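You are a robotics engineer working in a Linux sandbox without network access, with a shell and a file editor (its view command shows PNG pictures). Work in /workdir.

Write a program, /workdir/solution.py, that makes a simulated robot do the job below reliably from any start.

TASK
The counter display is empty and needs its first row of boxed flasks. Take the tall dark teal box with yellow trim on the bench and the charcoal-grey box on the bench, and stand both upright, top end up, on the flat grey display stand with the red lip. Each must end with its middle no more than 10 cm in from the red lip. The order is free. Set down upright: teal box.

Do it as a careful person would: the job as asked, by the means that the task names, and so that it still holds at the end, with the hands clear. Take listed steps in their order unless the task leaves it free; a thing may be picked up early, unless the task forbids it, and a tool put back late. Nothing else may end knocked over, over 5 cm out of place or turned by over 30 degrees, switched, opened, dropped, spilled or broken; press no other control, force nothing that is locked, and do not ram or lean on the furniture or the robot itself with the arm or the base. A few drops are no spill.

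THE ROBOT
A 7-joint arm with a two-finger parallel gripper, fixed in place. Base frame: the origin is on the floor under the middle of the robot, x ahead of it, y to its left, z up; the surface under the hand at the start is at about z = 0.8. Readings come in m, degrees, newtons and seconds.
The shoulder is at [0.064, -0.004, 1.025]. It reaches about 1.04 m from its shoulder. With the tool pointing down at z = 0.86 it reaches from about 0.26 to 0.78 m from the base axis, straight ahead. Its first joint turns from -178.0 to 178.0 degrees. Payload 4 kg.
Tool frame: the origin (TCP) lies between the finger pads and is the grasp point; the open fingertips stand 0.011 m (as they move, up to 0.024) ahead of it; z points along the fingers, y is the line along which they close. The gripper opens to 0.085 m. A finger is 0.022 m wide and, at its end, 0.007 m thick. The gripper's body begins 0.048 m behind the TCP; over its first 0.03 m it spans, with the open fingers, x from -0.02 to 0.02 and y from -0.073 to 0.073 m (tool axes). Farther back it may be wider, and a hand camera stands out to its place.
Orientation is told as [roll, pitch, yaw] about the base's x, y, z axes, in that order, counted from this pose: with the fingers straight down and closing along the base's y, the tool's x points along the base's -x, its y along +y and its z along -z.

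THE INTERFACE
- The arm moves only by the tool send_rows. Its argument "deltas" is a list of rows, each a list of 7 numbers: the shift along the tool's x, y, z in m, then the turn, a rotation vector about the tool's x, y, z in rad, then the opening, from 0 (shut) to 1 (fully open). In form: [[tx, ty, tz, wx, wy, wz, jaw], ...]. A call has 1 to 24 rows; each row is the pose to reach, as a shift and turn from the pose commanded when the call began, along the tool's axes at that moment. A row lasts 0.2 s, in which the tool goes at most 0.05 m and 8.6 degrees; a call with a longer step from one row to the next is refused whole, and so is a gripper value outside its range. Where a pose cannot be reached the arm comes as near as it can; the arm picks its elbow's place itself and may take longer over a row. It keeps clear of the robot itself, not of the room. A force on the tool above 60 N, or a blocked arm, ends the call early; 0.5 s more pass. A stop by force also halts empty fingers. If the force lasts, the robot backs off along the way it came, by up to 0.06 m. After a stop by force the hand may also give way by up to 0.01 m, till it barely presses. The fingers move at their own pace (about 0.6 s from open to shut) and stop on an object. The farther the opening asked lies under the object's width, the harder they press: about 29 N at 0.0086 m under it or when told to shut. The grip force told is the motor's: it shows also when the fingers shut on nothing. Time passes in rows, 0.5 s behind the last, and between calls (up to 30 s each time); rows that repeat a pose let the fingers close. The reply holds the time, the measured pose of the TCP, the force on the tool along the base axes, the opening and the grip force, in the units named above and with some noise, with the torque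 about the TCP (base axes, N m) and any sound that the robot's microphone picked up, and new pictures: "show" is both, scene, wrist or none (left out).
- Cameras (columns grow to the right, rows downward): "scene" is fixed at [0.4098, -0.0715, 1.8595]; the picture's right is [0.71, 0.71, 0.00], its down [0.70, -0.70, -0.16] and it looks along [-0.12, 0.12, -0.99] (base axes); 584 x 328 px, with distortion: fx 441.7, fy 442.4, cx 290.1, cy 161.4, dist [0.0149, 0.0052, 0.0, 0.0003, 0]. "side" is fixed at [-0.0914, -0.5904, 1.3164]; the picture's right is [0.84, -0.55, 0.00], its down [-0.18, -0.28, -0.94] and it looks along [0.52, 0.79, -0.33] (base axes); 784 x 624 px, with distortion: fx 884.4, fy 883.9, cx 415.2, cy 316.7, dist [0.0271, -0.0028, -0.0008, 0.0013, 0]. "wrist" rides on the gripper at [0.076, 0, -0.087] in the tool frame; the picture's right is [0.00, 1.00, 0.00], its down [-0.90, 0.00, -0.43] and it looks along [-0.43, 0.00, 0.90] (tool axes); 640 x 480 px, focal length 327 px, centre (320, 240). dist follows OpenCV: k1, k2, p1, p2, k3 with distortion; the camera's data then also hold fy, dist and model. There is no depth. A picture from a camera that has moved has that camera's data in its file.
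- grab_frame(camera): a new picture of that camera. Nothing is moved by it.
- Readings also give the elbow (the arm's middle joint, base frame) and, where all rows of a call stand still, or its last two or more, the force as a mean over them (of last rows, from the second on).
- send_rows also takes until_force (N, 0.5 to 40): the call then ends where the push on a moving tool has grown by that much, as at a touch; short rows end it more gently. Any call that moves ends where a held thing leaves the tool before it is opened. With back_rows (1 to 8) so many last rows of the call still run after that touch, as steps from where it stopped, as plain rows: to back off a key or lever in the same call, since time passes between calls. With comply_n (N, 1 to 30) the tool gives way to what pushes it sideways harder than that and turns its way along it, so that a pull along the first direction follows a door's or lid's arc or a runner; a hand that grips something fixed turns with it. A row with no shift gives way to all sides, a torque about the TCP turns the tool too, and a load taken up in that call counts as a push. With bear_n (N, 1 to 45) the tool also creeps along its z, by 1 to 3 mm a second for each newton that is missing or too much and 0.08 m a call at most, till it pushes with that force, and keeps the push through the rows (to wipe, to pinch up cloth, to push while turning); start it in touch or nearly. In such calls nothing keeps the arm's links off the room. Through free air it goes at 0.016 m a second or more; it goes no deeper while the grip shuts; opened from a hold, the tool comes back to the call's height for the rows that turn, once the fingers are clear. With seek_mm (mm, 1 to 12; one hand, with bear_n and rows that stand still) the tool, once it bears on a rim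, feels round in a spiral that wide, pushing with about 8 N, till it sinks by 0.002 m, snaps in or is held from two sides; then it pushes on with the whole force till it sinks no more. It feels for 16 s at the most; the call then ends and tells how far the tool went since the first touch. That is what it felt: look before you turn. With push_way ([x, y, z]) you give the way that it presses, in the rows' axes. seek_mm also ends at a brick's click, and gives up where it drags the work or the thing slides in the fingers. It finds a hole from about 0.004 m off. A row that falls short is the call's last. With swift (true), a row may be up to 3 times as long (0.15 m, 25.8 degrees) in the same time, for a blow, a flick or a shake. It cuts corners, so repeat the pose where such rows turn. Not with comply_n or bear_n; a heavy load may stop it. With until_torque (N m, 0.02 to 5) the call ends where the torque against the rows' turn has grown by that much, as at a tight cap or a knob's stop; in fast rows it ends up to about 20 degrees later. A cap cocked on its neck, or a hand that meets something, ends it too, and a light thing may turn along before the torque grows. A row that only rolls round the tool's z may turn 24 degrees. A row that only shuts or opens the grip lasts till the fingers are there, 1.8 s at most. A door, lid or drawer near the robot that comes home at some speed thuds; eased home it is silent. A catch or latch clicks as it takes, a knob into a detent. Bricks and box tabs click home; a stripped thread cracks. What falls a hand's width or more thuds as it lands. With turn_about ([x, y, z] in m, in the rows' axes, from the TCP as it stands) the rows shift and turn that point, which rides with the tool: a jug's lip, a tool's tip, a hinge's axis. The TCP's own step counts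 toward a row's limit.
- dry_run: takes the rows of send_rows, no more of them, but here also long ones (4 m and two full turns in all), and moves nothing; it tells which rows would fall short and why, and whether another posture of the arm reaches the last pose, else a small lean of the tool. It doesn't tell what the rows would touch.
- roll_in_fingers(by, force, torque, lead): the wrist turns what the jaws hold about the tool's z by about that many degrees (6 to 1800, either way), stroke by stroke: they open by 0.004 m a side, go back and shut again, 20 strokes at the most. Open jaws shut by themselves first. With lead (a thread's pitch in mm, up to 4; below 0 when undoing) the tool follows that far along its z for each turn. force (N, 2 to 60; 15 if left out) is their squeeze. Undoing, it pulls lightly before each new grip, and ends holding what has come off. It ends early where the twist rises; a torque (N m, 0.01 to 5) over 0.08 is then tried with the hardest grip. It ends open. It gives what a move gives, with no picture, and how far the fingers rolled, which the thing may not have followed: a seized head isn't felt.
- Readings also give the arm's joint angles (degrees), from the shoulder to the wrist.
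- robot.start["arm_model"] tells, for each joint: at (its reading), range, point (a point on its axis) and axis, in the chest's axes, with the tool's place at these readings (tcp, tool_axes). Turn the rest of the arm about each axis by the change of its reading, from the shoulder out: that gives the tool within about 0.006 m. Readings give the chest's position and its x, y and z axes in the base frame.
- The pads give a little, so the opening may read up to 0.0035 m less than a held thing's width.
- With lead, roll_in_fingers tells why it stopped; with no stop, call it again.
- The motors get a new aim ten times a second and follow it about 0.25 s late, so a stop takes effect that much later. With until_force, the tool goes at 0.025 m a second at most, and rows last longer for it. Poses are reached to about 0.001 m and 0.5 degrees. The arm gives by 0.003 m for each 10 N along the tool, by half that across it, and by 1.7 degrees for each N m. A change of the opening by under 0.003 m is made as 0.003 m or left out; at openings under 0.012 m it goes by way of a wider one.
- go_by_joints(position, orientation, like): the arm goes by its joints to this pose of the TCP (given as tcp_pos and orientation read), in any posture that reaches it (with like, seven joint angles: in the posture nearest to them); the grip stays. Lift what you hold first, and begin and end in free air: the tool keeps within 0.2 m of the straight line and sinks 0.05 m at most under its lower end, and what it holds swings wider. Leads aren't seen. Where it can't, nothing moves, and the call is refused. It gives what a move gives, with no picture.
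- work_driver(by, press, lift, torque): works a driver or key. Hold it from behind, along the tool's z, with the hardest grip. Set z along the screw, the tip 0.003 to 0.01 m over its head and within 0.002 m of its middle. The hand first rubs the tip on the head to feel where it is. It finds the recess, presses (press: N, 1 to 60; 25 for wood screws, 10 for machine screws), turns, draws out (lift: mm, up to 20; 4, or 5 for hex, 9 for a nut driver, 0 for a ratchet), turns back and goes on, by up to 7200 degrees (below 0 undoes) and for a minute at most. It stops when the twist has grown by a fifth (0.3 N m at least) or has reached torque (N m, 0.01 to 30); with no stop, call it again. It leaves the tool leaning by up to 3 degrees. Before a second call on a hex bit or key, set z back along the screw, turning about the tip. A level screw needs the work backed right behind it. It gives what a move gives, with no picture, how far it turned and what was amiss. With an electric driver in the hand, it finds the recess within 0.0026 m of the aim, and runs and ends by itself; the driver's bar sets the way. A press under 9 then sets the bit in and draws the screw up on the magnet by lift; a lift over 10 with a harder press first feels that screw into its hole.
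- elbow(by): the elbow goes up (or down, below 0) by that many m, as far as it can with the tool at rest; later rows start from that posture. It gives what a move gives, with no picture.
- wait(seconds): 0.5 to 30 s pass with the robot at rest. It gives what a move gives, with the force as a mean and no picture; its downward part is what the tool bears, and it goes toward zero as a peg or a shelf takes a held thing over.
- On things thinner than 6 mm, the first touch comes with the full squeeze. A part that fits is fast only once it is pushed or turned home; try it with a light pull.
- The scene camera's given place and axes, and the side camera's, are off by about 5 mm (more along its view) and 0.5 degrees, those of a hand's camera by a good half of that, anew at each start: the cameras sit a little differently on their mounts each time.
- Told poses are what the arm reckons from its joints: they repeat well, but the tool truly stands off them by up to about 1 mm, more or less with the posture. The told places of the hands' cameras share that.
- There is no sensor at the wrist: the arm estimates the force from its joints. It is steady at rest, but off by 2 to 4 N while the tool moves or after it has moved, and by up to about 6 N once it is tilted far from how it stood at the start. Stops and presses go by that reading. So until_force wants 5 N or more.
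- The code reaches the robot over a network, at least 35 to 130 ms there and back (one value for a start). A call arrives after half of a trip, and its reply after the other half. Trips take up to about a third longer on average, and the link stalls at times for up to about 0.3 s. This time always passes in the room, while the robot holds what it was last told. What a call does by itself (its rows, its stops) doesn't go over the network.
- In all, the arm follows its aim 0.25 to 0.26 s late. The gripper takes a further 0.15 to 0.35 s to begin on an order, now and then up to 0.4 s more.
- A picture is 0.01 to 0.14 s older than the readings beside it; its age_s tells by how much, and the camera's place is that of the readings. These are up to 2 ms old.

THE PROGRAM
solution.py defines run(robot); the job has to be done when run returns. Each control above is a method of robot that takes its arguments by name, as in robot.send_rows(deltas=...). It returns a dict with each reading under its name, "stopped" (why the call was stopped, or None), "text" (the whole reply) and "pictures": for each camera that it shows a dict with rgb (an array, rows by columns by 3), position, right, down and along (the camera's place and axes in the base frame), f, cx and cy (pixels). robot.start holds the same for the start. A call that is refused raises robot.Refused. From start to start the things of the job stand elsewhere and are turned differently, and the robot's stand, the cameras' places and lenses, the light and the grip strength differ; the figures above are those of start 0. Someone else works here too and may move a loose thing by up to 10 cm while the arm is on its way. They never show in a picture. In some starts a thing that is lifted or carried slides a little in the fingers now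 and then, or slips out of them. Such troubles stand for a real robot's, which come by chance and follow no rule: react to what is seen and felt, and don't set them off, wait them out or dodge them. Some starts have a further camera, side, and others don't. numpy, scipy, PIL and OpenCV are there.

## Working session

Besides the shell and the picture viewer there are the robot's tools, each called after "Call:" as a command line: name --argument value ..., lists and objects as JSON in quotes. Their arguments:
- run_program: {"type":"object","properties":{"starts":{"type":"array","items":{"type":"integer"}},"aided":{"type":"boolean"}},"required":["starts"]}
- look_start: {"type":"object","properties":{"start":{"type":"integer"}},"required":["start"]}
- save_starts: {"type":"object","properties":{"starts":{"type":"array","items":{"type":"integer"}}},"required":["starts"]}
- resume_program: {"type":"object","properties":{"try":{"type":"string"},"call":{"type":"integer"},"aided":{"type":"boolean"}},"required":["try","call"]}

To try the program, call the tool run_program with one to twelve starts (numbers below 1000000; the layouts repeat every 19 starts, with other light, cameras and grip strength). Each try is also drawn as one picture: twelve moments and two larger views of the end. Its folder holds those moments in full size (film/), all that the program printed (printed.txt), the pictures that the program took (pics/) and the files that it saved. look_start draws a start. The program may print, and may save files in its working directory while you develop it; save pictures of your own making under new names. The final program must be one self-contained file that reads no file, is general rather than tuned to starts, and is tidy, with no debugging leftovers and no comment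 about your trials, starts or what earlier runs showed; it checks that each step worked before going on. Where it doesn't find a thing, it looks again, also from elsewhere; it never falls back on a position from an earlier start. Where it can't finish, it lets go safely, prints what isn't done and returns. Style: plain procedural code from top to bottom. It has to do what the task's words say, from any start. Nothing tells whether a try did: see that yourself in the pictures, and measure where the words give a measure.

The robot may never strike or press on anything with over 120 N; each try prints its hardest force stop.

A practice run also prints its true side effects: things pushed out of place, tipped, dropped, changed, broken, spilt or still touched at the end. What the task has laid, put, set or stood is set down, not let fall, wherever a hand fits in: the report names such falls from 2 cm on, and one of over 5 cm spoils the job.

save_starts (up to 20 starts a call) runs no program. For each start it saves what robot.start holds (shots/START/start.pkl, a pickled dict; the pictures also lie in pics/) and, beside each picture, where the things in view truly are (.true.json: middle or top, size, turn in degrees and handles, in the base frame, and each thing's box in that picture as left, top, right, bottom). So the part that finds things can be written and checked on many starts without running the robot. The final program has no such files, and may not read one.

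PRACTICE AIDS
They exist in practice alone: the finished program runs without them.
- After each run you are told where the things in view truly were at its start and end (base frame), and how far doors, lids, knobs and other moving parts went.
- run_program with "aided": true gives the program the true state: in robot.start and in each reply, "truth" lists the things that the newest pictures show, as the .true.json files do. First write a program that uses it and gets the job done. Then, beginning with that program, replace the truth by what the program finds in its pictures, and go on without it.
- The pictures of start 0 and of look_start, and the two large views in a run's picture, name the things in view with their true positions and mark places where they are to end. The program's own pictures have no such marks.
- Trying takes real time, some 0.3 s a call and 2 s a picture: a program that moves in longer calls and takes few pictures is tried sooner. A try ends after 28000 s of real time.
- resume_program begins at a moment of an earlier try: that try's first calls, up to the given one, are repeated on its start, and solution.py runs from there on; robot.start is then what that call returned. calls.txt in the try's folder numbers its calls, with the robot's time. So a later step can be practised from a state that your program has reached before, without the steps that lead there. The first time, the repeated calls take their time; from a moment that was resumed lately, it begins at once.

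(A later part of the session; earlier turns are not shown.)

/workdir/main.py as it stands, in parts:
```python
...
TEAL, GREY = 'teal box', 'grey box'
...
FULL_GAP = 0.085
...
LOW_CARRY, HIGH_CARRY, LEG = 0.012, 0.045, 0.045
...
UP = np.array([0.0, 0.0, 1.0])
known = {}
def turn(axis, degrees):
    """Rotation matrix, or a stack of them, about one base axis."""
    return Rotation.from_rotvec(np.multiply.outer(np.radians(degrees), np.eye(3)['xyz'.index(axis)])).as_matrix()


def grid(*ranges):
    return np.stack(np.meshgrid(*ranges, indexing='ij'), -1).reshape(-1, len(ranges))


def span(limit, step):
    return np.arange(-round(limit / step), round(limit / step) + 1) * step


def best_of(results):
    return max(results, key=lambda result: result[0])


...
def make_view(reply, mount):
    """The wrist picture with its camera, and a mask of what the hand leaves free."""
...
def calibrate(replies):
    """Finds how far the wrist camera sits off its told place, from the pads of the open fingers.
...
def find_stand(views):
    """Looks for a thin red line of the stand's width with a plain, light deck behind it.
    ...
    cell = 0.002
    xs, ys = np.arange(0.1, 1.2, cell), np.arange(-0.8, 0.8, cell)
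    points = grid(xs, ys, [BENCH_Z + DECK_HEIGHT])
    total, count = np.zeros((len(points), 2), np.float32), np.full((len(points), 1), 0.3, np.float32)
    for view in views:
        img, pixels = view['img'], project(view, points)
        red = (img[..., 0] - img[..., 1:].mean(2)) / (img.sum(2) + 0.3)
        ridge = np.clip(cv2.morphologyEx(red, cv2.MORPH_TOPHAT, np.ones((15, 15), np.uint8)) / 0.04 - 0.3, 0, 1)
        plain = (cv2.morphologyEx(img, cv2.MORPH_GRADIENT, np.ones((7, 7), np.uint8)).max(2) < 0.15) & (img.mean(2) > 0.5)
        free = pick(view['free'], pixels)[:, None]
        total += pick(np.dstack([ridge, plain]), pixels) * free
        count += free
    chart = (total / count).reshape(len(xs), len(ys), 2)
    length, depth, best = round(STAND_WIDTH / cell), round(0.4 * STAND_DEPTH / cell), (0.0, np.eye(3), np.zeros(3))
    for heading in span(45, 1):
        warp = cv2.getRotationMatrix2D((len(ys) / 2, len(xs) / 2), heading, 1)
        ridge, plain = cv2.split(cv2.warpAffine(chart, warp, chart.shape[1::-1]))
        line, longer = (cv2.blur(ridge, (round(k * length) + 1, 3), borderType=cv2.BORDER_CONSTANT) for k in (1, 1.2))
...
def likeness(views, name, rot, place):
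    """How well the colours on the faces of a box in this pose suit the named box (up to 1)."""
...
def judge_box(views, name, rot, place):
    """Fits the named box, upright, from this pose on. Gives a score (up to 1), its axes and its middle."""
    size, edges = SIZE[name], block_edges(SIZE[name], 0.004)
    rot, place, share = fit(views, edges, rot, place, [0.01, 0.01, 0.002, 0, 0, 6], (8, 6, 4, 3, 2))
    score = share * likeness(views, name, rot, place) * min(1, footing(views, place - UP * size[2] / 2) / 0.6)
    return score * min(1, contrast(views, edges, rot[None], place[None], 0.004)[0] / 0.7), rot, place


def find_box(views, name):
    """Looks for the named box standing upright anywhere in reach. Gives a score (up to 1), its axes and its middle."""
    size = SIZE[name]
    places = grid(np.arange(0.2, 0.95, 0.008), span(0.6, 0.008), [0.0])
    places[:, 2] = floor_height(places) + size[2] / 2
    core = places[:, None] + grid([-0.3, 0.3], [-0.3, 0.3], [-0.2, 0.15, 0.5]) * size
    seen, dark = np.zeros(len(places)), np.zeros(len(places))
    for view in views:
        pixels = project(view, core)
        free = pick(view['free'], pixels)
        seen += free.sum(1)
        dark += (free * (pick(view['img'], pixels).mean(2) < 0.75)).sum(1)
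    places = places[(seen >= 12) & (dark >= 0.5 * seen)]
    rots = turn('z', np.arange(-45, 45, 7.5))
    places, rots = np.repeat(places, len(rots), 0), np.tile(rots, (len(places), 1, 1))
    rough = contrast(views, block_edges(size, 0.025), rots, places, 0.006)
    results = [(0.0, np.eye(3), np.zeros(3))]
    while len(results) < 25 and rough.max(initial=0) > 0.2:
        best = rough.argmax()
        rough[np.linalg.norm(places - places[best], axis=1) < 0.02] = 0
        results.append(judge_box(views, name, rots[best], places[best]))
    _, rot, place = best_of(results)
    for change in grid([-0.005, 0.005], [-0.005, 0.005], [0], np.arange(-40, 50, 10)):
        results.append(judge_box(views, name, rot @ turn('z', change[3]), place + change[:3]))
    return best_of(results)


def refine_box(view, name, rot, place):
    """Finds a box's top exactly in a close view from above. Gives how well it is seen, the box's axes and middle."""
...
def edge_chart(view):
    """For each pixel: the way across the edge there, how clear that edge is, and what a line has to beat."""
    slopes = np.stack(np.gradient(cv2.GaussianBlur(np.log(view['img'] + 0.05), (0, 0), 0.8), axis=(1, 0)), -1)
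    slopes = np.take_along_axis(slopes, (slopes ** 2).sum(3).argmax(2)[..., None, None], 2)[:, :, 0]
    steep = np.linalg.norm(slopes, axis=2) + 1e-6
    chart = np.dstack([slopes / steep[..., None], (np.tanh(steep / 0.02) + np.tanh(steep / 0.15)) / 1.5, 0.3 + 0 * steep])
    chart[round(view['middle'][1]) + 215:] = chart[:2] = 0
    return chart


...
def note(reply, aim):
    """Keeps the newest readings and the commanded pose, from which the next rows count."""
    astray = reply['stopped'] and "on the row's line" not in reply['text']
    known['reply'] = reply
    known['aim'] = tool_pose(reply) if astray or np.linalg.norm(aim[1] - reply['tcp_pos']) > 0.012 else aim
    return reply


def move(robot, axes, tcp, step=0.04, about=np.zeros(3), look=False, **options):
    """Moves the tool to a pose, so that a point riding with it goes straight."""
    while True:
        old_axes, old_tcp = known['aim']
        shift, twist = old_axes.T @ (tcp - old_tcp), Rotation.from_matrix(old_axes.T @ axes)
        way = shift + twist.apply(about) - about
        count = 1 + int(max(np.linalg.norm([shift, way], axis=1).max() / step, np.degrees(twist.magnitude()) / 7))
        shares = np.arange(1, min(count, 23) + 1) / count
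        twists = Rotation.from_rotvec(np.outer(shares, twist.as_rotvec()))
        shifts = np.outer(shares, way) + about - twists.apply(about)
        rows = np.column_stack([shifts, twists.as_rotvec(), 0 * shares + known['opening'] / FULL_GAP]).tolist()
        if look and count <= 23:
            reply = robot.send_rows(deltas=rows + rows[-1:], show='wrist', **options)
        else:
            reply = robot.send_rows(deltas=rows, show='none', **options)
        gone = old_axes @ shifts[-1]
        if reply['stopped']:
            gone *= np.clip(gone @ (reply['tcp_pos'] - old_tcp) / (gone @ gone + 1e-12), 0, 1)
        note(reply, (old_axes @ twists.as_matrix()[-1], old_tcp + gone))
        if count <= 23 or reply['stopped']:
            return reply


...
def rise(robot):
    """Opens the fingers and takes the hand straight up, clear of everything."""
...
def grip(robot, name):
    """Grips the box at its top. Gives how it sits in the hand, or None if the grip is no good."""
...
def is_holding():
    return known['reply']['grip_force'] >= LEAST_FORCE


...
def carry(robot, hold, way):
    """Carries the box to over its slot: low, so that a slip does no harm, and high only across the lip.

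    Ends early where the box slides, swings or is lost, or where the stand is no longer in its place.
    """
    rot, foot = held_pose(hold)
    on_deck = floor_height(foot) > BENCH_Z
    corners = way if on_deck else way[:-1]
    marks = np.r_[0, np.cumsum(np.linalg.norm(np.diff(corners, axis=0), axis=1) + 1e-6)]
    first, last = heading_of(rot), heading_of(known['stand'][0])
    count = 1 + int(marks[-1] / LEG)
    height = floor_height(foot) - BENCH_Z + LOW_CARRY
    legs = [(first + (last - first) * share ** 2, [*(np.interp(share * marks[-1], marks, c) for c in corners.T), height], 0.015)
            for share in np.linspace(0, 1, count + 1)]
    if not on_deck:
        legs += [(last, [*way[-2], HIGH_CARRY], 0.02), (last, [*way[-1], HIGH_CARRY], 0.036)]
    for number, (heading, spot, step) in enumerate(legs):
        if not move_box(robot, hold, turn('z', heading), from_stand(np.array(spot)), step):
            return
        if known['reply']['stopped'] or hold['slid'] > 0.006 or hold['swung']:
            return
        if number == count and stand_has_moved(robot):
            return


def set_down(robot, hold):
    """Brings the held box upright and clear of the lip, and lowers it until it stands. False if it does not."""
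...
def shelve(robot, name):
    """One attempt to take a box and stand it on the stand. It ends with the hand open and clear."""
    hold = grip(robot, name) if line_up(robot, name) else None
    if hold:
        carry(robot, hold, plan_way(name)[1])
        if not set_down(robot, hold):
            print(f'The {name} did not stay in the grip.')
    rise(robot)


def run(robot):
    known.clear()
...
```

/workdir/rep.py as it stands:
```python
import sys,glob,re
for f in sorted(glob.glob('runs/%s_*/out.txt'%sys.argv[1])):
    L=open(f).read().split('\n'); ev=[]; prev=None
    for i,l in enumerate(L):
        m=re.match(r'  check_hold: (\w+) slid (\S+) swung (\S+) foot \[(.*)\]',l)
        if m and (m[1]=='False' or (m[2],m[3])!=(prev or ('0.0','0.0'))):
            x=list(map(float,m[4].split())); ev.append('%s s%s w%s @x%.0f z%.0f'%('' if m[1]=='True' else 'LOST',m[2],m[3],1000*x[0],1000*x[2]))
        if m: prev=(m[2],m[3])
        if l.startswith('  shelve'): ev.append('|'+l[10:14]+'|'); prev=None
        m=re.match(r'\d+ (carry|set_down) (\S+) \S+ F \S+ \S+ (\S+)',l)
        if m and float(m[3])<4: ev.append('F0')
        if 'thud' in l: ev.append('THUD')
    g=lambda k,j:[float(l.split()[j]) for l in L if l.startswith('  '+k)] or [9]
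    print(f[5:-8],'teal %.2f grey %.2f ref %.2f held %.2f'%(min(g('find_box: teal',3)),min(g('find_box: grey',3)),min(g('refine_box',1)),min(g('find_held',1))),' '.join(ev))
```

Call:
run_program --starts '[0,2,4,7,9,13,15,17]' --aided true

```text
start 0: the program ran to its end; ended at 196 s after 71 calls; force stops 0; side effects: none; picture: runs/014_start0/film.png
truly, at the start (base frame, m): flask box middle [0.43, 0.2, 0.953], turned -90.0 degrees; front of the counter display stand top [0.583, 0.1, 0.821], turned 0.0 degrees; sipper box middle [0.291, -0.09, 0.93], turned -135.0 degrees; middle front flask box lid middle [0.426, 0.2, 1.106], turned to -0.0 degrees (shut 0.0, open 170.0); flask cap middle [0.715, 0.375, 1.069], turned -90.0 degrees; steel flask middle [0.715, 0.375, 0.939], turned -90.0 degrees
truly, at the end (base frame, m): flask box middle [0.604, 0.19, 0.975], turned -89.0 degrees; front of the counter display stand top [0.583, 0.1, 0.821], turned 0.0 degrees; sipper box middle [0.602, 0.012, 0.952], turned -90.0 degrees; middle front flask box lid middle [0.6, 0.19, 1.128], turned to -0.0 degrees (shut 0.0, open 170.0)
truly, parts that move: middle front flask box lid turns from 0 (shut) to 170 (open) degrees: -0 at the start, -0 to 0.1 on the way, -0 at the end; print key slides from 0 (shut) to 2 (open) mm: -0 at the start, -0 to -0 on the way, -0 at the end; kitchen scale tare button slides from 0 (shut) to 2 (open) mm: -0 at the start, -0 to -0 on the way, -0 at the end
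The teal box stands upright on the stand, 7.1 cm in from the lip.
The grey box stands upright on the stand, 6.9 cm in from the lip.

start 2: the program ran to its end; ended at 203 s after 68 calls; force stops 0; side effects: none; picture: runs/014_start2/film.png
truly, at the start (base frame, m): flask box middle [0.53, 0.25, 0.953], turned -90.0 degrees; front of the counter display stand top [0.683, 0.15, 0.821], turned 0.0 degrees; sipper box middle [0.55, -0.052, 0.93], turned -18.0 degrees; middle front flask box lid middle [0.526, 0.25, 1.106], turned to -0.0 degrees (shut 0.0, open 170.0)
truly, at the end (base frame, m): flask box middle [0.711, 0.241, 0.975], turned -90.0 degrees; front of the counter display stand top [0.683, 0.15, 0.821], turned 0.0 degrees; sipper box middle [0.704, 0.06, 0.952], turned 0.0 degrees; middle front flask box lid middle [0.707, 0.241, 1.128], turned to -0.0 degrees (shut 0.0, open 170.0)
truly, parts that move: middle front flask box lid turns from 0 (shut) to 170 (open) degrees: -0 at the start, -0 to 0.2 on the way, -0 at the end; print key slides from 0 (shut) to 2 (open) mm: -0 at the start, -0 to -0 on the way, -0 at the end; kitchen scale tare button slides from 0 (shut) to 2 (open) mm: -0 at the start, -0 to -0 on the way, -0 at the end
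The teal box stands upright on the stand, 7.9 cm in from the lip.
The grey box stands upright on the stand, 7.2 cm in from the lip.

start 4: the program ran to its end; ended at 206 s after 70 calls; force stops 0; side effects: none; picture: runs/014_start4/film.png
truly, at the start (base frame, m): flask box middle [0.43, 0.2, 0.953], turned -90.0 degrees; front of the counter display stand top [0.583, 0.1, 0.821], turned 0.0 degrees; sipper box middle [0.304, 0.182, 0.93], turned 49.0 degrees; middle front flask box lid middle [0.426, 0.2, 1.106], turned to -0.0 degrees (shut 0.0, open 170.0)
truly, at the end (base frame, m): flask box middle [0.603, 0.193, 0.975], turned -89.0 degrees; front of the counter display stand top [0.583, 0.1, 0.821], turned 0.0 degrees; sipper box middle [0.604, 0.011, 0.952], turned 90.0 degrees; middle front flask box lid middle [0.599, 0.193, 1.128], turned to -0.0 degrees (shut 0.0, open 170.0)
truly, parts that move: middle front flask box lid turns from 0 (shut) to 170 (open) degrees: -0 at the start, -0 to 0.1 on the way, -0 at the end; print key slides from 0 (shut) to 2 (open) mm: -0 at the start, -0 to -0 on the way, -0 at the end; kitchen scale tare button slides from 0 (shut) to 2 (open) mm: -0 at the start, -0 to -0 on the way, -0 at the end
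The teal box stands upright on the stand, 7.2 cm in from the lip.
The grey box stands upright on the stand, 7.3 cm in from the lip.

start 7: the program ran to its end; ended at 190 s after 69 calls; force stops 0; side effects: none; picture: runs/014_start7/film.png
truly, at the start (base frame, m): flask box middle [0.43, 0.25, 0.953], turned -90.0 degrees; front of the counter display stand top [0.583, 0.15, 0.821], turned 0.0 degrees; sipper box middle [0.434, -0.099, 0.93], turned 79.0 degrees; middle front flask box lid middle [0.426, 0.25, 1.106], turned to -0.0 degrees (shut 0.0, open 170.0)
truly, at the end (base frame, m): flask box middle [0.599, 0.237, 0.975], turned -90.0 degrees; front of the counter display stand top [0.583, 0.15, 0.821], turned 0.0 degrees; sipper box middle [0.602, 0.06, 0.952], turned 90.0 degrees; middle front flask box lid middle [0.595, 0.237, 1.128], turned to -0.0 degrees (shut 0.0, open 170.0)
truly, parts that move: middle front flask box lid turns from 0 (shut) to 170 (open) degrees: -0 at the start, -0 to 0.2 on the way, -0 at the end; kitchen scale tare button slides from 0 (shut) to 2 (open) mm: -0 at the start, -0 to -0 on the way, -0 at the end
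The teal box stands upright on the stand, 6.7 cm in from the lip.
The grey box stands upright on the stand, 7.0 cm in from the lip.

start 9: the program ran to its end; ended at 190 s after 68 calls; force stops 0; side effects: none; picture: runs/014_start9/film.png
truly, at the start (base frame, m): flask box middle [0.53, 0.15, 0.953], turned -90.0 degrees; front of the counter display stand top [0.683, 0.05, 0.821], turned 0.0 degrees; sipper box middle [0.534, -0.082, 0.93], turned 81.0 degrees; middle front flask box lid middle [0.526, 0.15, 1.106], turned to -0.0 degrees (shut 0.0, open 170.0); flask cap middle [0.815, 0.325, 1.069], turned -90.0 degrees
truly, at the end (base frame, m): flask box middle [0.706, 0.136, 0.975], turned -89.0 degrees; front of the counter display stand top [0.683, 0.05, 0.821], turned 0.0 degrees; sipper box middle [0.703, -0.043, 0.952], turned 90.0 degrees; middle front flask box lid middle [0.702, 0.136, 1.128], turned to -0.0 degrees (shut 0.0, open 170.0)
truly, parts that move: middle front flask box lid turns from 0 (shut) to 170 (open) degrees: -0 at the start, -0 to -0 on the way, -0 at the end; kitchen scale tare button slides from 0 (shut) to 2 (open) mm: -0 at the start, -0 to -0 on the way, -0 at the end
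The teal box stands upright on the stand, 7.4 cm in from the lip.
The grey box stands upright on the stand, 7.1 cm in from the lip.

start 13: the program ran to its end; ended at 227 s after 75 calls; force stops 0; side effects: none; picture: runs/014_start13/film.png
truly, at the start (base frame, m): flask box middle [0.53, 0.15, 0.953], turned -90.0 degrees; front of the counter display stand top [0.683, 0.05, 0.821], turned 0.0 degrees; sipper box middle [0.397, 0.152, 0.93], turned -163.0 degrees; middle front flask box lid middle [0.526, 0.15, 1.106], turned to -0.0 degrees (shut 0.0, open 170.0)
truly, at the end (base frame, m): flask box middle [0.708, 0.136, 0.975], turned -90.0 degrees; front of the counter display stand top [0.683, 0.05, 0.821], turned 0.0 degrees; sipper box middle [0.704, -0.042, 0.952], turned -180.0 degrees; middle front flask box lid middle [0.704, 0.136, 1.128], turned to -0.0 degrees (shut 0.0, open 170.0)
truly, parts that move: middle front flask box lid turns from 0 (shut) to 170 (open) degrees: -0 at the start, -0 to -0 on the way, -0 at the end; print key slides from 0 (shut) to 2 (open) mm: -0 at the start, -0 to -0 on the way, -0 at the end; kitchen scale tare button slides from 0 (shut) to 2 (open) mm: -0 at the start, -0 to -0 on the way, -0 at the end
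The teal box stands upright on the stand, 7.5 cm in from the lip.
The grey box stands upright on the stand, 7.3 cm in from the lip.

start 15: the program ran to its end; ended at 201 s after 72 calls; force stops 0; side effects: none; picture: runs/014_start15/film.png
truly, at the start (base frame, m): flask box middle [0.53, 0.2, 0.953], turned -90.0 degrees; front of the counter display stand top [0.683, 0.1, 0.821], turned 0.0 degrees; sipper box middle [0.518, -0.222, 0.93], turned -9.0 degrees
truly, at the end (base frame, m): flask box middle [0.702, 0.19, 0.975], turned -90.0 degrees; front of the counter display stand top [0.683, 0.1, 0.821], turned 0.0 degrees; sipper box middle [0.701, 0.01, 0.952], turned 0.0 degrees; middle front flask box lid middle [0.698, 0.19, 1.128], turned to -0.0 degrees (shut 0.0, open 170.0)
truly, parts that move: middle front flask box lid turns from 0 (shut) to 170 (open) degrees: -0 at the start, -0 to -0 on the way, -0 at the end; print key slides from 0 (shut) to 2 (open) mm: -0 at the start, -0 to -0 on the way, -0 at the end; kitchen scale tare button slides from 0 (shut) to 2 (open) mm: -0 at the start, -0 to -0 on the way, -0 at the end
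The teal box stands upright on the stand, 7.0 cm in from the lip.
The grey box stands upright on the stand, 7.1 cm in from the lip.

start 17: the program ran to its end; ended at 191 s after 69 calls; force stops 0; side effects: none; picture: runs/014_start17/film.png
truly, at the start (base frame, m): flask box middle [0.43, 0.2, 0.953], turned -90.0 degrees; front of the counter display stand top [0.583, 0.1, 0.821], turned 0.0 degrees; sipper box middle [0.328, -0.092, 0.93], turned -15.0 degrees; middle front flask box lid middle [0.426, 0.2, 1.106], turned to -0.0 degrees (shut 0.0, open 170.0)
truly, at the end (base frame, m): flask box middle [0.602, 0.193, 0.975], turned -90.0 degrees; front of the counter display stand top [0.583, 0.1, 0.821], turned 0.0 degrees; sipper box middle [0.601, 0.012, 0.952], turned 0.0 degrees; middle front flask box lid middle [0.598, 0.193, 1.128], turned to -0.0 degrees (shut 0.0, open 170.0)
truly, parts that move: middle front flask box lid turns from 0 (shut) to 170 (open) degrees: -0 at the start, -0 to -0 on the way, -0 at the end; print key slides from 0 (shut) to 2 (open) mm: -0 at the start, -0 to -0 on the way, -0 at the end; kitchen scale tare button slides from 0 (shut) to 2 (open) mm: -0 at the start, -0 to -0 on the way, -0 at the end
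The teal box stands upright on the stand, 6.9 cm in from the lip.
The grey box stands upright on the stand, 7.0 cm in from the lip.
```

```bash
cd /workdir && grep -h -B1 PRETEND runs/014_*/out.txt | grep -v '^--' | paste - - | awk '{$1=""; print}' | sed -E 's/ \[[^]]*\]\s+PRETEND/ /' | cut -c1-130 | sort -k1,1 -r | head -50; python rep.py 014
```

```text
 0.96 -41.2  grey box off [-0.0426 -0.0166 0. ] -> False err [-0.0426 -0.0166 0. ] yaw 10.0
 0.96 -41.1  grey box off [-0.0206 -0.0237 0. ] -> False err [-0.0206 -0.0237 0. ] yaw -0.0
 0.95 -18.0  grey box off [-0.0353 0.0069 0. ] -> False err [-0.0353 0.0069 0. ] yaw -19.6
 0.94 -0.2  teal box off [ 0. -0.0159 0. ] -> False err [ 0. -0.0159 0. ] yaw -0.0
 0.93 -8.5  grey box off [ 0.0163 -0.003 0. ] -> False err [ 0.0163 -0.003 0. ] yaw -0.0
 0.92 16.6  grey box off [-0.004 0.0133 0. ] -> True err [-0.0002 0.0009 0. ] yaw -0.1
 0.92 -11.0  grey box off [-0.0104 -0.0074 0. ] -> True err [0.0002 0.0018 0. ] yaw -0.8
 0.90 -8.5  grey box off [ 0.0229 -0.003 0. ] -> False err [ 0.0229 -0.003 0. ] yaw -0.0
 0.88 -41.5  grey box off [-0.0386 0.0027 0. ] -> False err [-0.0386 0.0027 0. ] yaw -0.0
 0.88 -0.2  teal box off [ 0.0003 -0.0373 0. ] -> False err [ 0.0003 -0.0373 0. ] yaw -0.0
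 0.87 0.9  teal box off [0.056 0.0001 0. ] -> False err [0.056 0.0001 0. ] yaw 0.0
 0.87 -9.3  grey box off [-0.0513 0.038 0. ] -> False err [-0.0513 0.038 0. ] yaw 0.0
 0.86 0.1  teal box off [0.0321 0.0012 0. ] -> False err [0.0321 0.0012 0. ] yaw 0.0
 0.86 -0.2  teal box off [ 0.0386 -0.0238 0. ] -> False err [ 0.0386 -0.0238 0. ] yaw -21.6
 0.85 0.4  teal box off [0.0072 0.0507 0. ] -> False err [0.0072 0.0507 0. ] yaw 10.9
 0.85 0.1  teal box off [ 0.0115 -0.0011 0. ] -> True err [ 0.0005 -0.0003 0. ] yaw 0.3
 0.85 -18.0  grey box off [-0.0161 -0.0289 0. ] -> False err [-0.0161 -0.0289 0. ] yaw -0.0
 0.84 -15.0  grey box off [-0.0104 0.0028 0. ] -> True err [-0.0009 -0.0004 0. ] yaw 0.2
 0.83 0.3  teal box off [-0.0421 -0.049 0. ] -> False err [-0.0421 -0.049 0. ] yaw -0.0
 0.83 -18.0  grey box off [-0.0166 0.0054 0. ] -> False err [-0.0166 0.0054 0. ] yaw -0.0
 0.83 -15.1  grey box off [-0.0186 0.0031 0. ] -> False err [-0.0186 0.0031 0. ] yaw 0.0
 0.79 -45.8  grey box off [0.0379 0.0403 0. ] -> False err [0.0379 0.0403 0. ] yaw -0.0
 0.76 -0.2  teal box off [0.0078 0.0391 0. ] -> False err [0.0078 0.0391 0. ] yaw -2.8
 0.72 0.2  grey box off [ 0.008 -0.0213 0. ] -> False err [ 0.008 -0.0213 0. ] yaw -20.1
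 0.72 -45.3  grey box off [-0.048 0.0627 0. ] -> False err [-0.048 0.0627 0. ] yaw -0.0
 0.71 0.3  teal box off [-0.0457 -0.0091 0. ] -> False err [-0.0457 -0.0091 0. ] yaw 8.4
 0.68 0.0  teal box off [-0.0848 -0.0375 0. ] -> False err [-0.0848 -0.0375 0. ] yaw -6.0
 0.52 0.4  teal box off [ 0.0575 -0.0782 0. ] -> False err [ 0.0575 -0.0782 0. ] yaw -2.6
 0.50 -10.9  teal box off [ 0.0618 -0.063 0. ] -> False err [ 0.0618 -0.063 0. ] yaw 0.0
 0.49 -0.6  teal box off [-0.0004 0.062 0. ] -> False err [-0.0004 0.062 0. ] yaw -0.0
 0.49 -0.1  teal box off [ 0.0005 -0.0865 0. ] -> False err [ 0.0005 -0.0865 0. ] yaw -0.0
 0.48 -0.2  teal box off [-0.0673 -0.0378 0. ] -> False err [-0.0673 -0.0378 0. ] yaw -0.0
 0.45 -0.2  teal box off [-0. 0.018 0. ] -> False err [-0. 0.018 0. ] yaw -0.0
 0.44 0.4  teal box off [-0.0892 -0.001 0. ] -> False err [-0.0892 -0.001 0. ] yaw 0.0
 0.44 -0.3  teal box off [0.0245 0.0778 0. ] -> False err [0.0245 0.0778 0. ] yaw -0.0
 0.43 0.2  teal box off [-0.0868 -0.002 0. ] -> False err [-0.0868 -0.002 0. ] yaw -0.0
 0.41 -10.8  grey box off [-0.0675 0.0114 0. ] -> False err [-0.0675 0.0114 0. ] yaw -0.0
 0.40 -10.6  grey box off [-0.0521 0.0781 0. ] -> False err [-0.0521 0.0781 0. ] yaw -0.0
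 0.36 0.2  grey box off [-0.0527 0.0699 0. ] -> False err [-0.0527 0.0699 0. ] yaw 0.0
 0.34 6.4  teal box off [0.0373 0.0683 0. ] -> False err [0.0373 0.0683 0. ] yaw 0.0
 0.34 0.2  teal box off [-0.0004 -0.0955 0. ] -> False err [-0.0004 -0.0955 0. ] yaw -0.0
 0.32 0.4  teal box off [0.0177 0.0935 0. ] -> False err [0.0177 0.0935 0. ] yaw 16.1
 0.32 0.1  teal box off [ 0.0422 -0.0805 0. ] -> False err [ 0.0422 -0.0805 0. ] yaw -17.2
 0.29 -10.1  grey box off [0.0157 0.0968 0. ] -> False err [0.0157 0.0968 0. ] yaw -0.0
 0.25 0.2  grey box off [-0.0752 -0.0232 0. ] -> False err [-0.0752 -0.0232 0. ] yaw 21.7
 0.16 27.8  grey box off [-0.0193 -0.0483 0. ] -> False err [-0.0193 -0.0483 0. ] yaw 23.9
 0.16 -58.8  grey box off [-0.0118 0.0222 0. ] -> False err [-0.0118 0.0222 0. ] yaw -24.9
 0.15 -10.6  grey box off [-0.0151 -0.0744 0. ] -> False err [-0.0151 -0.0744 0. ] yaw 13.9
014_start0 teal 0.53 grey 0.59 ref 0.16 held 0.71 |teal| |teal| |teal| |teal| |grey| |grey| |grey| |grey|
014_start13 teal 0.24 grey 0.39 ref 0.34 held 1.06 |teal| |teal| |teal| |teal| |grey| |grey| |grey| |grey|
014_start15 teal 0.49 grey 0.79 ref 0.16 held 0.71 |teal| |teal| |teal| |teal| |grey| |grey| |grey|  s2.3 w0.0 @x70 z20 |grey|
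014_start17 teal 0.56 grey 0.85 ref 0.15 held 0.71 |teal| |teal| |teal| |teal| |grey| |grey| |grey| |grey|
014_start2 teal 0.50 grey 0.87 ref 0.48 held 1.01 |teal| |teal| |teal|  s10.6 w-0.0 @x70 z34 |teal| |grey| |grey| |grey| |grey|
014_start4 teal 0.51 grey 0.38 ref 0.32 held 1.04 |teal| |teal| |teal| |teal| |grey| |grey| |grey| |grey|
014_start7 teal 0.60 grey 0.68 ref 0.40 held 1.07 |teal| |teal| |teal| |teal| |grey| |grey| |grey| |grey|
014_start9 teal 0.53 grey 0.75 ref 0.25 held 0.99 |teal| |teal| |teal| |teal| |grey| |grey| |grey| |grey|
```

```bash
cd /workdir && grep -B2 'PRETEND teal box off \[-0. *0.018' runs/014_*/out.txt | cut -c1-200; grep -n 'find_box\|find_stand' runs/014_start13/out.txt | cut -c1-100 | tail -22; cat runs/01[234]_*/out.txt | grep 'find_box: teal' | awk '{print $4}' | sort -n | head -20 | tr '\n' ' '; echo;  cat runs/01[234]_*/out.txt | grep 'find_box: grey' | awk '{print $4}' | sort -n | head -20 | tr '\n' ' '; echo; cat runs/01[234]_*/out.txt | grep 'find_stand' | awk '{print $2}' | sort -n | head -20 | tr '\n' ' '
```

```text
runs/014_start0/out.txt-4 line_up 20.4 [0.4334,0.2173,1.2252] F [1.1,0.2,0.4] 0.0852 0.0  [([0.43,0.2,0.953],0),([0.291,-0.09,0.93],0)]
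runs/014_start0/out.txt-  refine_box: 0.45 -0.2 [0.3912 0.1792 0.9533]
runs/014_start0/out.txt:  PRETEND teal box off [-0.     0.018  0.   ] -> False err [-0.     0.018  0.   ] yaw -0.0
42:  find_box: teal box 0.48 0.2 lean 0 [0.531  0.1494 0.9543]
43:  find_box: grey box 0.39 16.8 lean 0 [0.3979 0.1502 0.9288]
62:  find_stand: 0.88 0.0 [0.634 0.052 0.8  ]
76:  find_stand: 1.01 0.0 [0.634 0.052 0.8  ]
77:  find_box: teal box 0.58 -0.1 lean 0 [0.7093 0.1368 0.9733]
78:  find_box: grey box 0.55 16.8 lean 0 [0.397  0.1507 0.9278]
90:  find_stand: 1.01 0.0 [0.634 0.05  0.8  ]
91:  find_box: teal box 0.24 1.4 lean 0 [0.7302 0.1376 0.9731]
92:  find_box: grey box 0.53 16.8 lean 0 [0.3968 0.1505 0.928 ]
98:  find_stand: 1.13 0.0 [0.634 0.05  0.8  ]
99:  find_box: teal box 0.76 -0.4 lean 0 [0.7091 0.1368 0.9742]
100:  find_box: grey box 0.67 16.6 lean 0 [0.3975 0.1509 0.9285]
110:  find_stand: 1.00 0.0 [0.634 0.052 0.8  ]
111:  find_box: teal box 0.53 -0.5 lean 0 [0.7091 0.1368 0.9737]
112:  find_box: grey box 0.55 16.8 lean 0 [0.3969 0.1506 0.9282]
122:  find_stand: 1.01 0.0 [0.636 0.05  0.8  ]
123:  find_box: teal box 0.55 -0.0 lean 0 [0.7095 0.1367 0.9738]
124:  find_box: grey box 0.55 16.9 lean 0 [0.3972 0.1507 0.9278]
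152:  find_stand: 0.67 0.0 [0.634 0.054 0.8  ]
166:  find_stand: 0.58 0.0 [0.634 0.052 0.8  ]
167:  find_box: teal box 0.62 -0.4 lean 0 [0.7092 0.1367 0.9732]
168:  find_box: grey box 0.75 -0.0 lean 0 [ 0.7073 -0.0422  0.9499]
0.24 0.26 0.27 0.29 0.30 0.31 0.32 0.33 0.36 0.42 0.42 0.43 0.43 0.44 0.45 0.46 0.47 0.47 0.47 0.47 
0.13 0.18 0.34 0.38 0.38 0.39 0.40 0.40 0.40 0.40 0.40 0.49 0.52 0.52 0.52 0.53 0.54 0.54 0.55 0.55 
0.53 0.55 0.56 0.57 0.58 0.58 0.58 0.58 0.58 0.60 0.60 0.61 0.62 0.63 0.64 0.64 0.65 0.66 0.66 0.66 
```

```bash
cd /workdir && cat > t28.py <<'EOF'
import pickle,glob,re,sys
from main import *
import main
np.set_printoptions(precision=3,suppress=True)
cases=[]
for f in sorted(glob.glob('runs/01[34]_*/out.txt')):
    idx=[];rows=[]
    for l in open(f):
        m=re.match(r'(\d+) survey',l)
        if m: idx.append(int(m[1]))
        elif re.match(r'\d+ ',l): idx=[]
        m=re.match(r'  find_box: (\w+ box) (\S+)',l)
        if m and float(m[2])<0.42: rows.append((m[1],float(m[2]),list(idx)))
    if not rows: continue
    L=pickle.load(open(f[:-7]+'log.pkl','rb')); mount=calibrate([d for d in L if d['tag']=='survey'][:3])[1]
    for name,s,idx in rows:
        T={t['name']:t for i in idx for t in L[i]['truth']}; t=T['flask box' if name==TEAL else 'sipper box']
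        if t['tilt']>5: continue
        views=[make_view(L[i],mount) for i in idx]; known['stand']=find_stand(views)[1:]
        sc,r,p=find_box(views,name); s2,r2,p2=judge_box(views,name,turn('z',t['yaw']),np.array(t['centre']))
        print(f[5:-8],idx,name,s,'%.2f'%sc,p-t['centre'],'from truth %.2f'%s2,p2-t['centre'],'like %.2f'%likeness(views,name,r2,p2))
        cases.append((f[5:-8],name,t,mount,[{k:L[i][k] for k in('orientation','tcp_pos','finger_gap','pictures')} for i in idx]))
pickle.dump(cases,open('v/set12.pkl','wb'))
EOF
OMP_NUM_THREADS=1 python t28.py
```

```text
013_start2 [25, 26, 27] teal box 0.29 0.34 [ 0.008 -0.001  0.001] from truth 0.58 [ 0.002 -0.001  0.001] like 1.00
013_start2 [39, 40, 41] teal box 0.32 0.32 [ 0.008  0.003 -0.002] from truth 0.46 [ 0.002 -0.001  0.001] like 1.00
013_start2 [50, 51, 52] teal box 0.3 0.30 [ 0.008  0.003 -0.002] from truth 0.45 [ 0.002 -0.001  0.   ] like 1.00
013_start4 [1, 2, 3] grey box 0.34 0.34 [-0.002  0.003 -0.001] from truth 0.34 [-0.002  0.003 -0.   ] like 0.99
014_start13 [1, 2, 3] grey box 0.4 0.40 [ 0.    -0.001 -0.002] from truth 0.40 [ 0.    -0.001 -0.002] like 0.84
014_start13 [5, 6, 7] grey box 0.4 0.40 [ 0.    -0.001 -0.003] from truth 0.40 [ 0.    -0.001 -0.003] like 0.85
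014_start13 [9, 10, 11] grey box 0.4 0.40 [ 0.    -0.001 -0.002] from truth 0.40 [ 0.    -0.001 -0.002] like 0.85
014_start13 [13, 14, 15] grey box 0.39 0.39 [ 0.001 -0.002 -0.001] from truth 0.39 [ 0.001 -0.002 -0.001] like 0.85
014_start13 [29, 30, 31] teal box 0.24 0.54 [ 0.001  0.001 -0.001] from truth 0.53 [ 0.001  0.001 -0.001] like 0.93
014_start4 [1, 2, 3] grey box 0.38 0.38 [-0.002  0.003 -0.001] from truth 0.37 [-0.002  0.003 -0.001] like 0.99
014_start4 [5, 6, 7] grey box 0.38 0.38 [-0.003  0.003 -0.002] from truth 0.37 [-0.003  0.003 -0.002] like 0.99
014_start4 [9, 10, 11] grey box 0.4 0.40 [-0.002  0.003 -0.001] from truth 0.40 [-0.002  0.003 -0.001] like 0.99
014_start4 [13, 14, 15] grey box 0.4 0.40 [-0.002  0.003 -0.001] from truth 0.40 [-0.002  0.003 -0.001] like 1.00
```

```bash
cd /workdir && python - <<'EOF'
s=open('main.py').read()
old=s[s.index("    _, rot, place = best_of(results)\n    for change in grid([-0.005"):s.index("    return best_of(results)\n\n\ndef refine_box")]
new='''    for shifts, twists in (([-0.005, 0.005], span(40, 10)), (span(0.02, 0.008), [0])):
        _, rot, place = best_of(results)
        for change in grid(shifts, shifts, [0], twists):
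            results.append(judge_box(views, name, rot @ turn('z', change[3]), place + change[:3]))
'''
open('main.py','w').write(s.replace(old,new))
EOF
cat > t29.py <<'EOF'
import pickle,time
from main import *
np.set_printoptions(precision=3,suppress=True)
for n,name,t,mount,ds in pickle.load(open('v/set12.pkl','rb')):
    views=[make_view(d,mount) for d in ds]; known['stand']=find_stand(views)[1:]; t0=time.time()
    sc,r,p=find_box(views,name); print(n,name,'%.2f'%sc,p-t['centre'],'%.1fs'%(time.time()-t0))
EOF
OMP_NUM_THREADS=1 python t29.py; cat t20.py | head -40
```

```text
013_start2 teal box 0.58 [ 0.002 -0.001  0.001] 2.8s
013_start2 teal box 0.46 [ 0.002 -0.001  0.   ] 2.7s
013_start2 teal box 0.45 [ 0.002 -0.    -0.   ] 2.8s
013_start4 grey box 0.34 [-0.002  0.003 -0.001] 2.7s
014_start13 grey box 0.41 [ 0.    -0.001 -0.002] 3.0s
014_start13 grey box 0.42 [ 0.001 -0.002 -0.002] 3.1s
014_start13 grey box 0.40 [ 0.    -0.001 -0.002] 2.9s
014_start13 grey box 0.39 [ 0.001 -0.002 -0.001] 2.9s
014_start13 teal box 0.54 [ 0.001  0.001 -0.001] 3.0s
014_start4 grey box 0.38 [-0.002  0.003 -0.001] 2.6s
014_start4 grey box 0.38 [-0.003  0.003 -0.002] 2.7s
014_start4 grey box 0.40 [-0.002  0.003 -0.001] 2.7s
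014_start4 grey box 0.40 [-0.002  0.003 -0.001] 2.7s
import pickle,time
from main import *
from multiprocessing import Pool
S=pickle.load(open('v/set7.pkl','rb'))
def job(j):
    n,i,R,T,mount,stand=S[j]
    known['stand']=stand; views=[make_view(d,mount) for d in R]; o=[]
    for name,tn in ((TEAL,'flask box'),(GREY,'sipper box')):
        if tn not in T or T[tn]['tilt']>3: continue
        t0=time.time(); s,rot,place=find_box(views,name); dt=time.time()-t0
        e=np.linalg.norm((place-T[tn]['centre'])[:2]); dy=(heading_of(rot)-T[tn]['yaw']+45)%90-45
        o.append((n,i,name,s,1000*e,dy,dt,T[tn]['centre']))
    return o
E=sum(Pool(2).map(job,range(len(S))),[])
for e in E:
    if e[3]<0.42 or e[4]>7 or abs(e[5])>4: print('%s %d %s score %.2f err %.0f yaw %.1f %.1fs'%e[:7],e[7])
print(len(E),np.percentile([e[3] for e in E],[0,5,50]),np.mean([e[6] for e in E]))
```

```bash
cd /workdir && ls shots | head -30 | tr '\n' ' ' && python - <<'EOF'
import pickle,numpy as np,cv2
ims=[]
for k in range(20):
    try: d=pickle.load(open('shots/%d/start.pkl'%k,'rb'))
    except Exception as e: ims.append(ims[0]*0); continue
    im=cv2.resize(d['pictures']['scene']['rgb'][:,:,::-1],(440,250),interpolation=cv2.INTER_AREA).copy()
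    cv2.putText(im,str(k),(5,22),0,0.7,(0,0,255),2); ims.append(im)
cv2.imwrite('v/a.png',np.vstack([np.hstack(ims[i:i+4]) for i in range(0,20,4)]))
EOF
```

```text
0 1 10 11 12 13 14 15 16 17 18 2 3 4 5 6 7 8 9 
```

View /workdir/v/a.png

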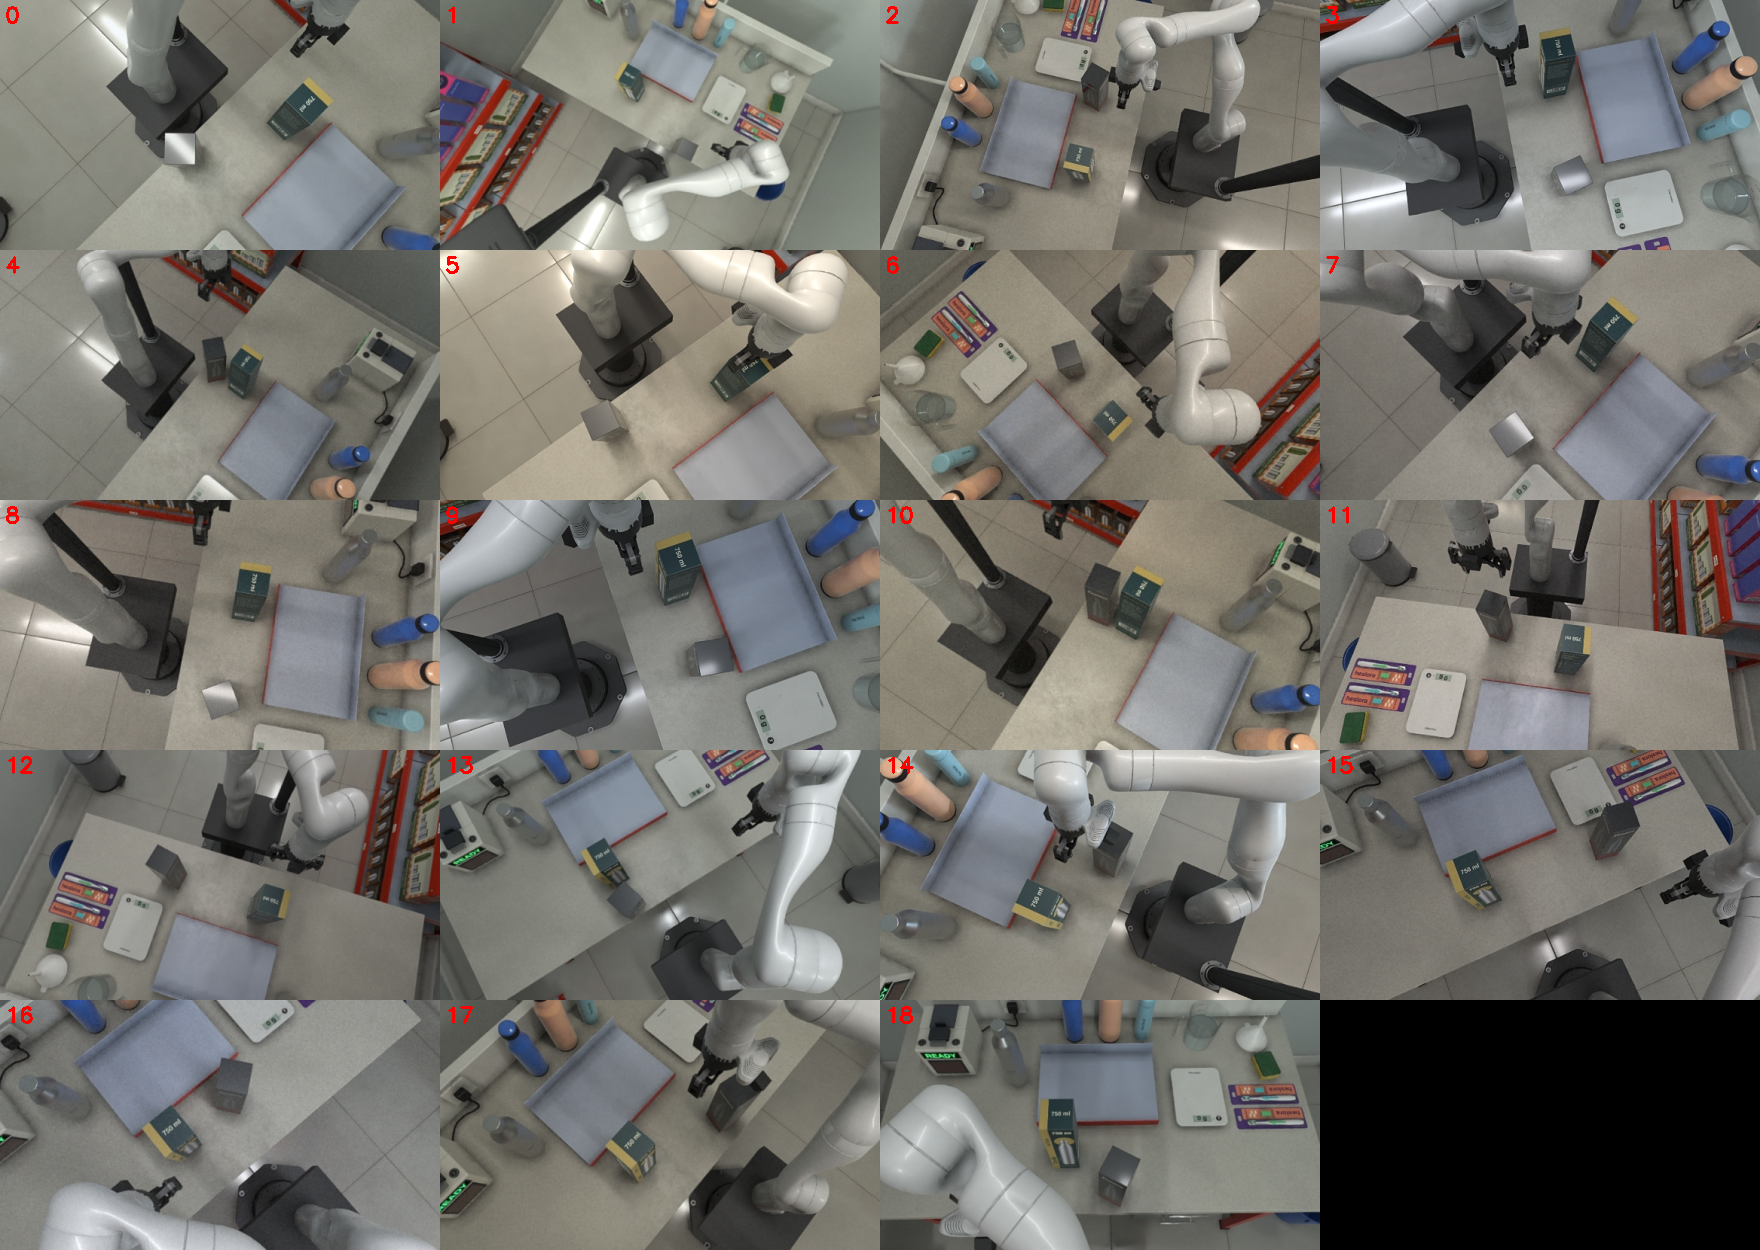

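```bash
cd /workdir && python - <<'EOF'
s=open('main.py').read()
def rep(a,b):
    global s
    assert s.count(a)==1,(s.count(a),a)
    s=s.replace(a,b)
rep('''        if look and count <= 23:
            reply = robot.send_rows(deltas=rows + rows[-1:], show='wrist', **options)
        else:
            reply = robot.send_rows(deltas=rows, show='none', **options)
''','''        try:
            if look and count <= 23:
                reply = robot.send_rows(deltas=rows + rows[-1:], show='wrist', **options)
            else:
                reply = robot.send_rows(deltas=rows, show='none', **options)
        except robot.Refused as refusal:
            print(f'A move was refused: {refusal}')
            return note(dict(known['reply'], stopped='refused'), known['aim'])
''')
rep('''        if not set_down(robot, hold):
            print(f'The {name} did not stay in the grip.')
    rise(robot)
''','''        if not set_down(robot, hold):
            print(f'The {name} slipped or could not be set down as planned; looking again.')
            if is_holding():
                move(robot, known['aim'][0], known['aim'][1] - UP * HIGH_CARRY, 0.004, until_force=6)
    rise(robot)
''')
rep('''        plain = (cv2.morphologyEx(img, cv2.MORPH_GRADIENT, np.ones((7, 7), np.uint8)).max(2) < 0.15) & (img.mean(2) > 0.5)
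''','''        plain = cv2.morphologyEx(img, cv2.MORPH_GRADIENT, np.ones((7, 7), np.uint8)).max(2) < 0.15
        plain &= img.mean(2) > 0.5
''')
rep('''    chart = np.dstack([slopes / steep[..., None], (np.tanh(steep / 0.02) + np.tanh(steep / 0.15)) / 1.5, 0.3 + 0 * steep])
''','''    clarity = (np.tanh(steep / 0.02) + np.tanh(steep / 0.15)) / 1.5
    chart = np.dstack([slopes / steep[..., None], clarity, np.full_like(steep, 0.3)])
''')
rep('''    legs = [(first + (last - first) * share ** 2, [*(np.interp(share * marks[-1], marks, c) for c in corners.T), height], 0.015)
            for share in np.linspace(0, 1, count + 1)]
''','''    legs = []
    for share in np.linspace(0, 1, count + 1):
        x, y = (np.interp(share * marks[-1], marks, column) for column in corners.T)
        legs.append((first + (last - first) * share ** 2, [x, y, height], 0.015))
''')
rep("0 * shares + known['opening'] / FULL_GAP]).tolist()","np.full(len(shares), known['opening'] / FULL_GAP)]).tolist()")
rep('''        rows = np.column_stack([shifts, twists.as_rotvec(), np.full(len(shares), known['opening'] / FULL_GAP)]).tolist()
''','''        rows = [[*row, known['opening'] / FULL_GAP] for row in np.hstack([shifts, twists.as_rotvec()]).tolist()]
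''')
open('main.py','w').write(s)
EOF
awk 'length>120{print FILENAME": "FNR": "length}' main.py; python -m pyflakes main.py 2>&1 | head; for c in $(grep -oE '\b[A-Z][A-Z_]{2,}\b' main.py | sort -u); do n=$(grep -oE "\b$c\b" main.py | wc -l); [ $n -lt 2 ] && echo "$c $n"; done; cat main.py dev_tail.py > solution.py
```

```text
python3.13: No module named pyflakes
BORDER_REPLICATE 1
INTER_LINEAR 1
MORPH_GRADIENT 1
MORPH_TOPHAT 1
```

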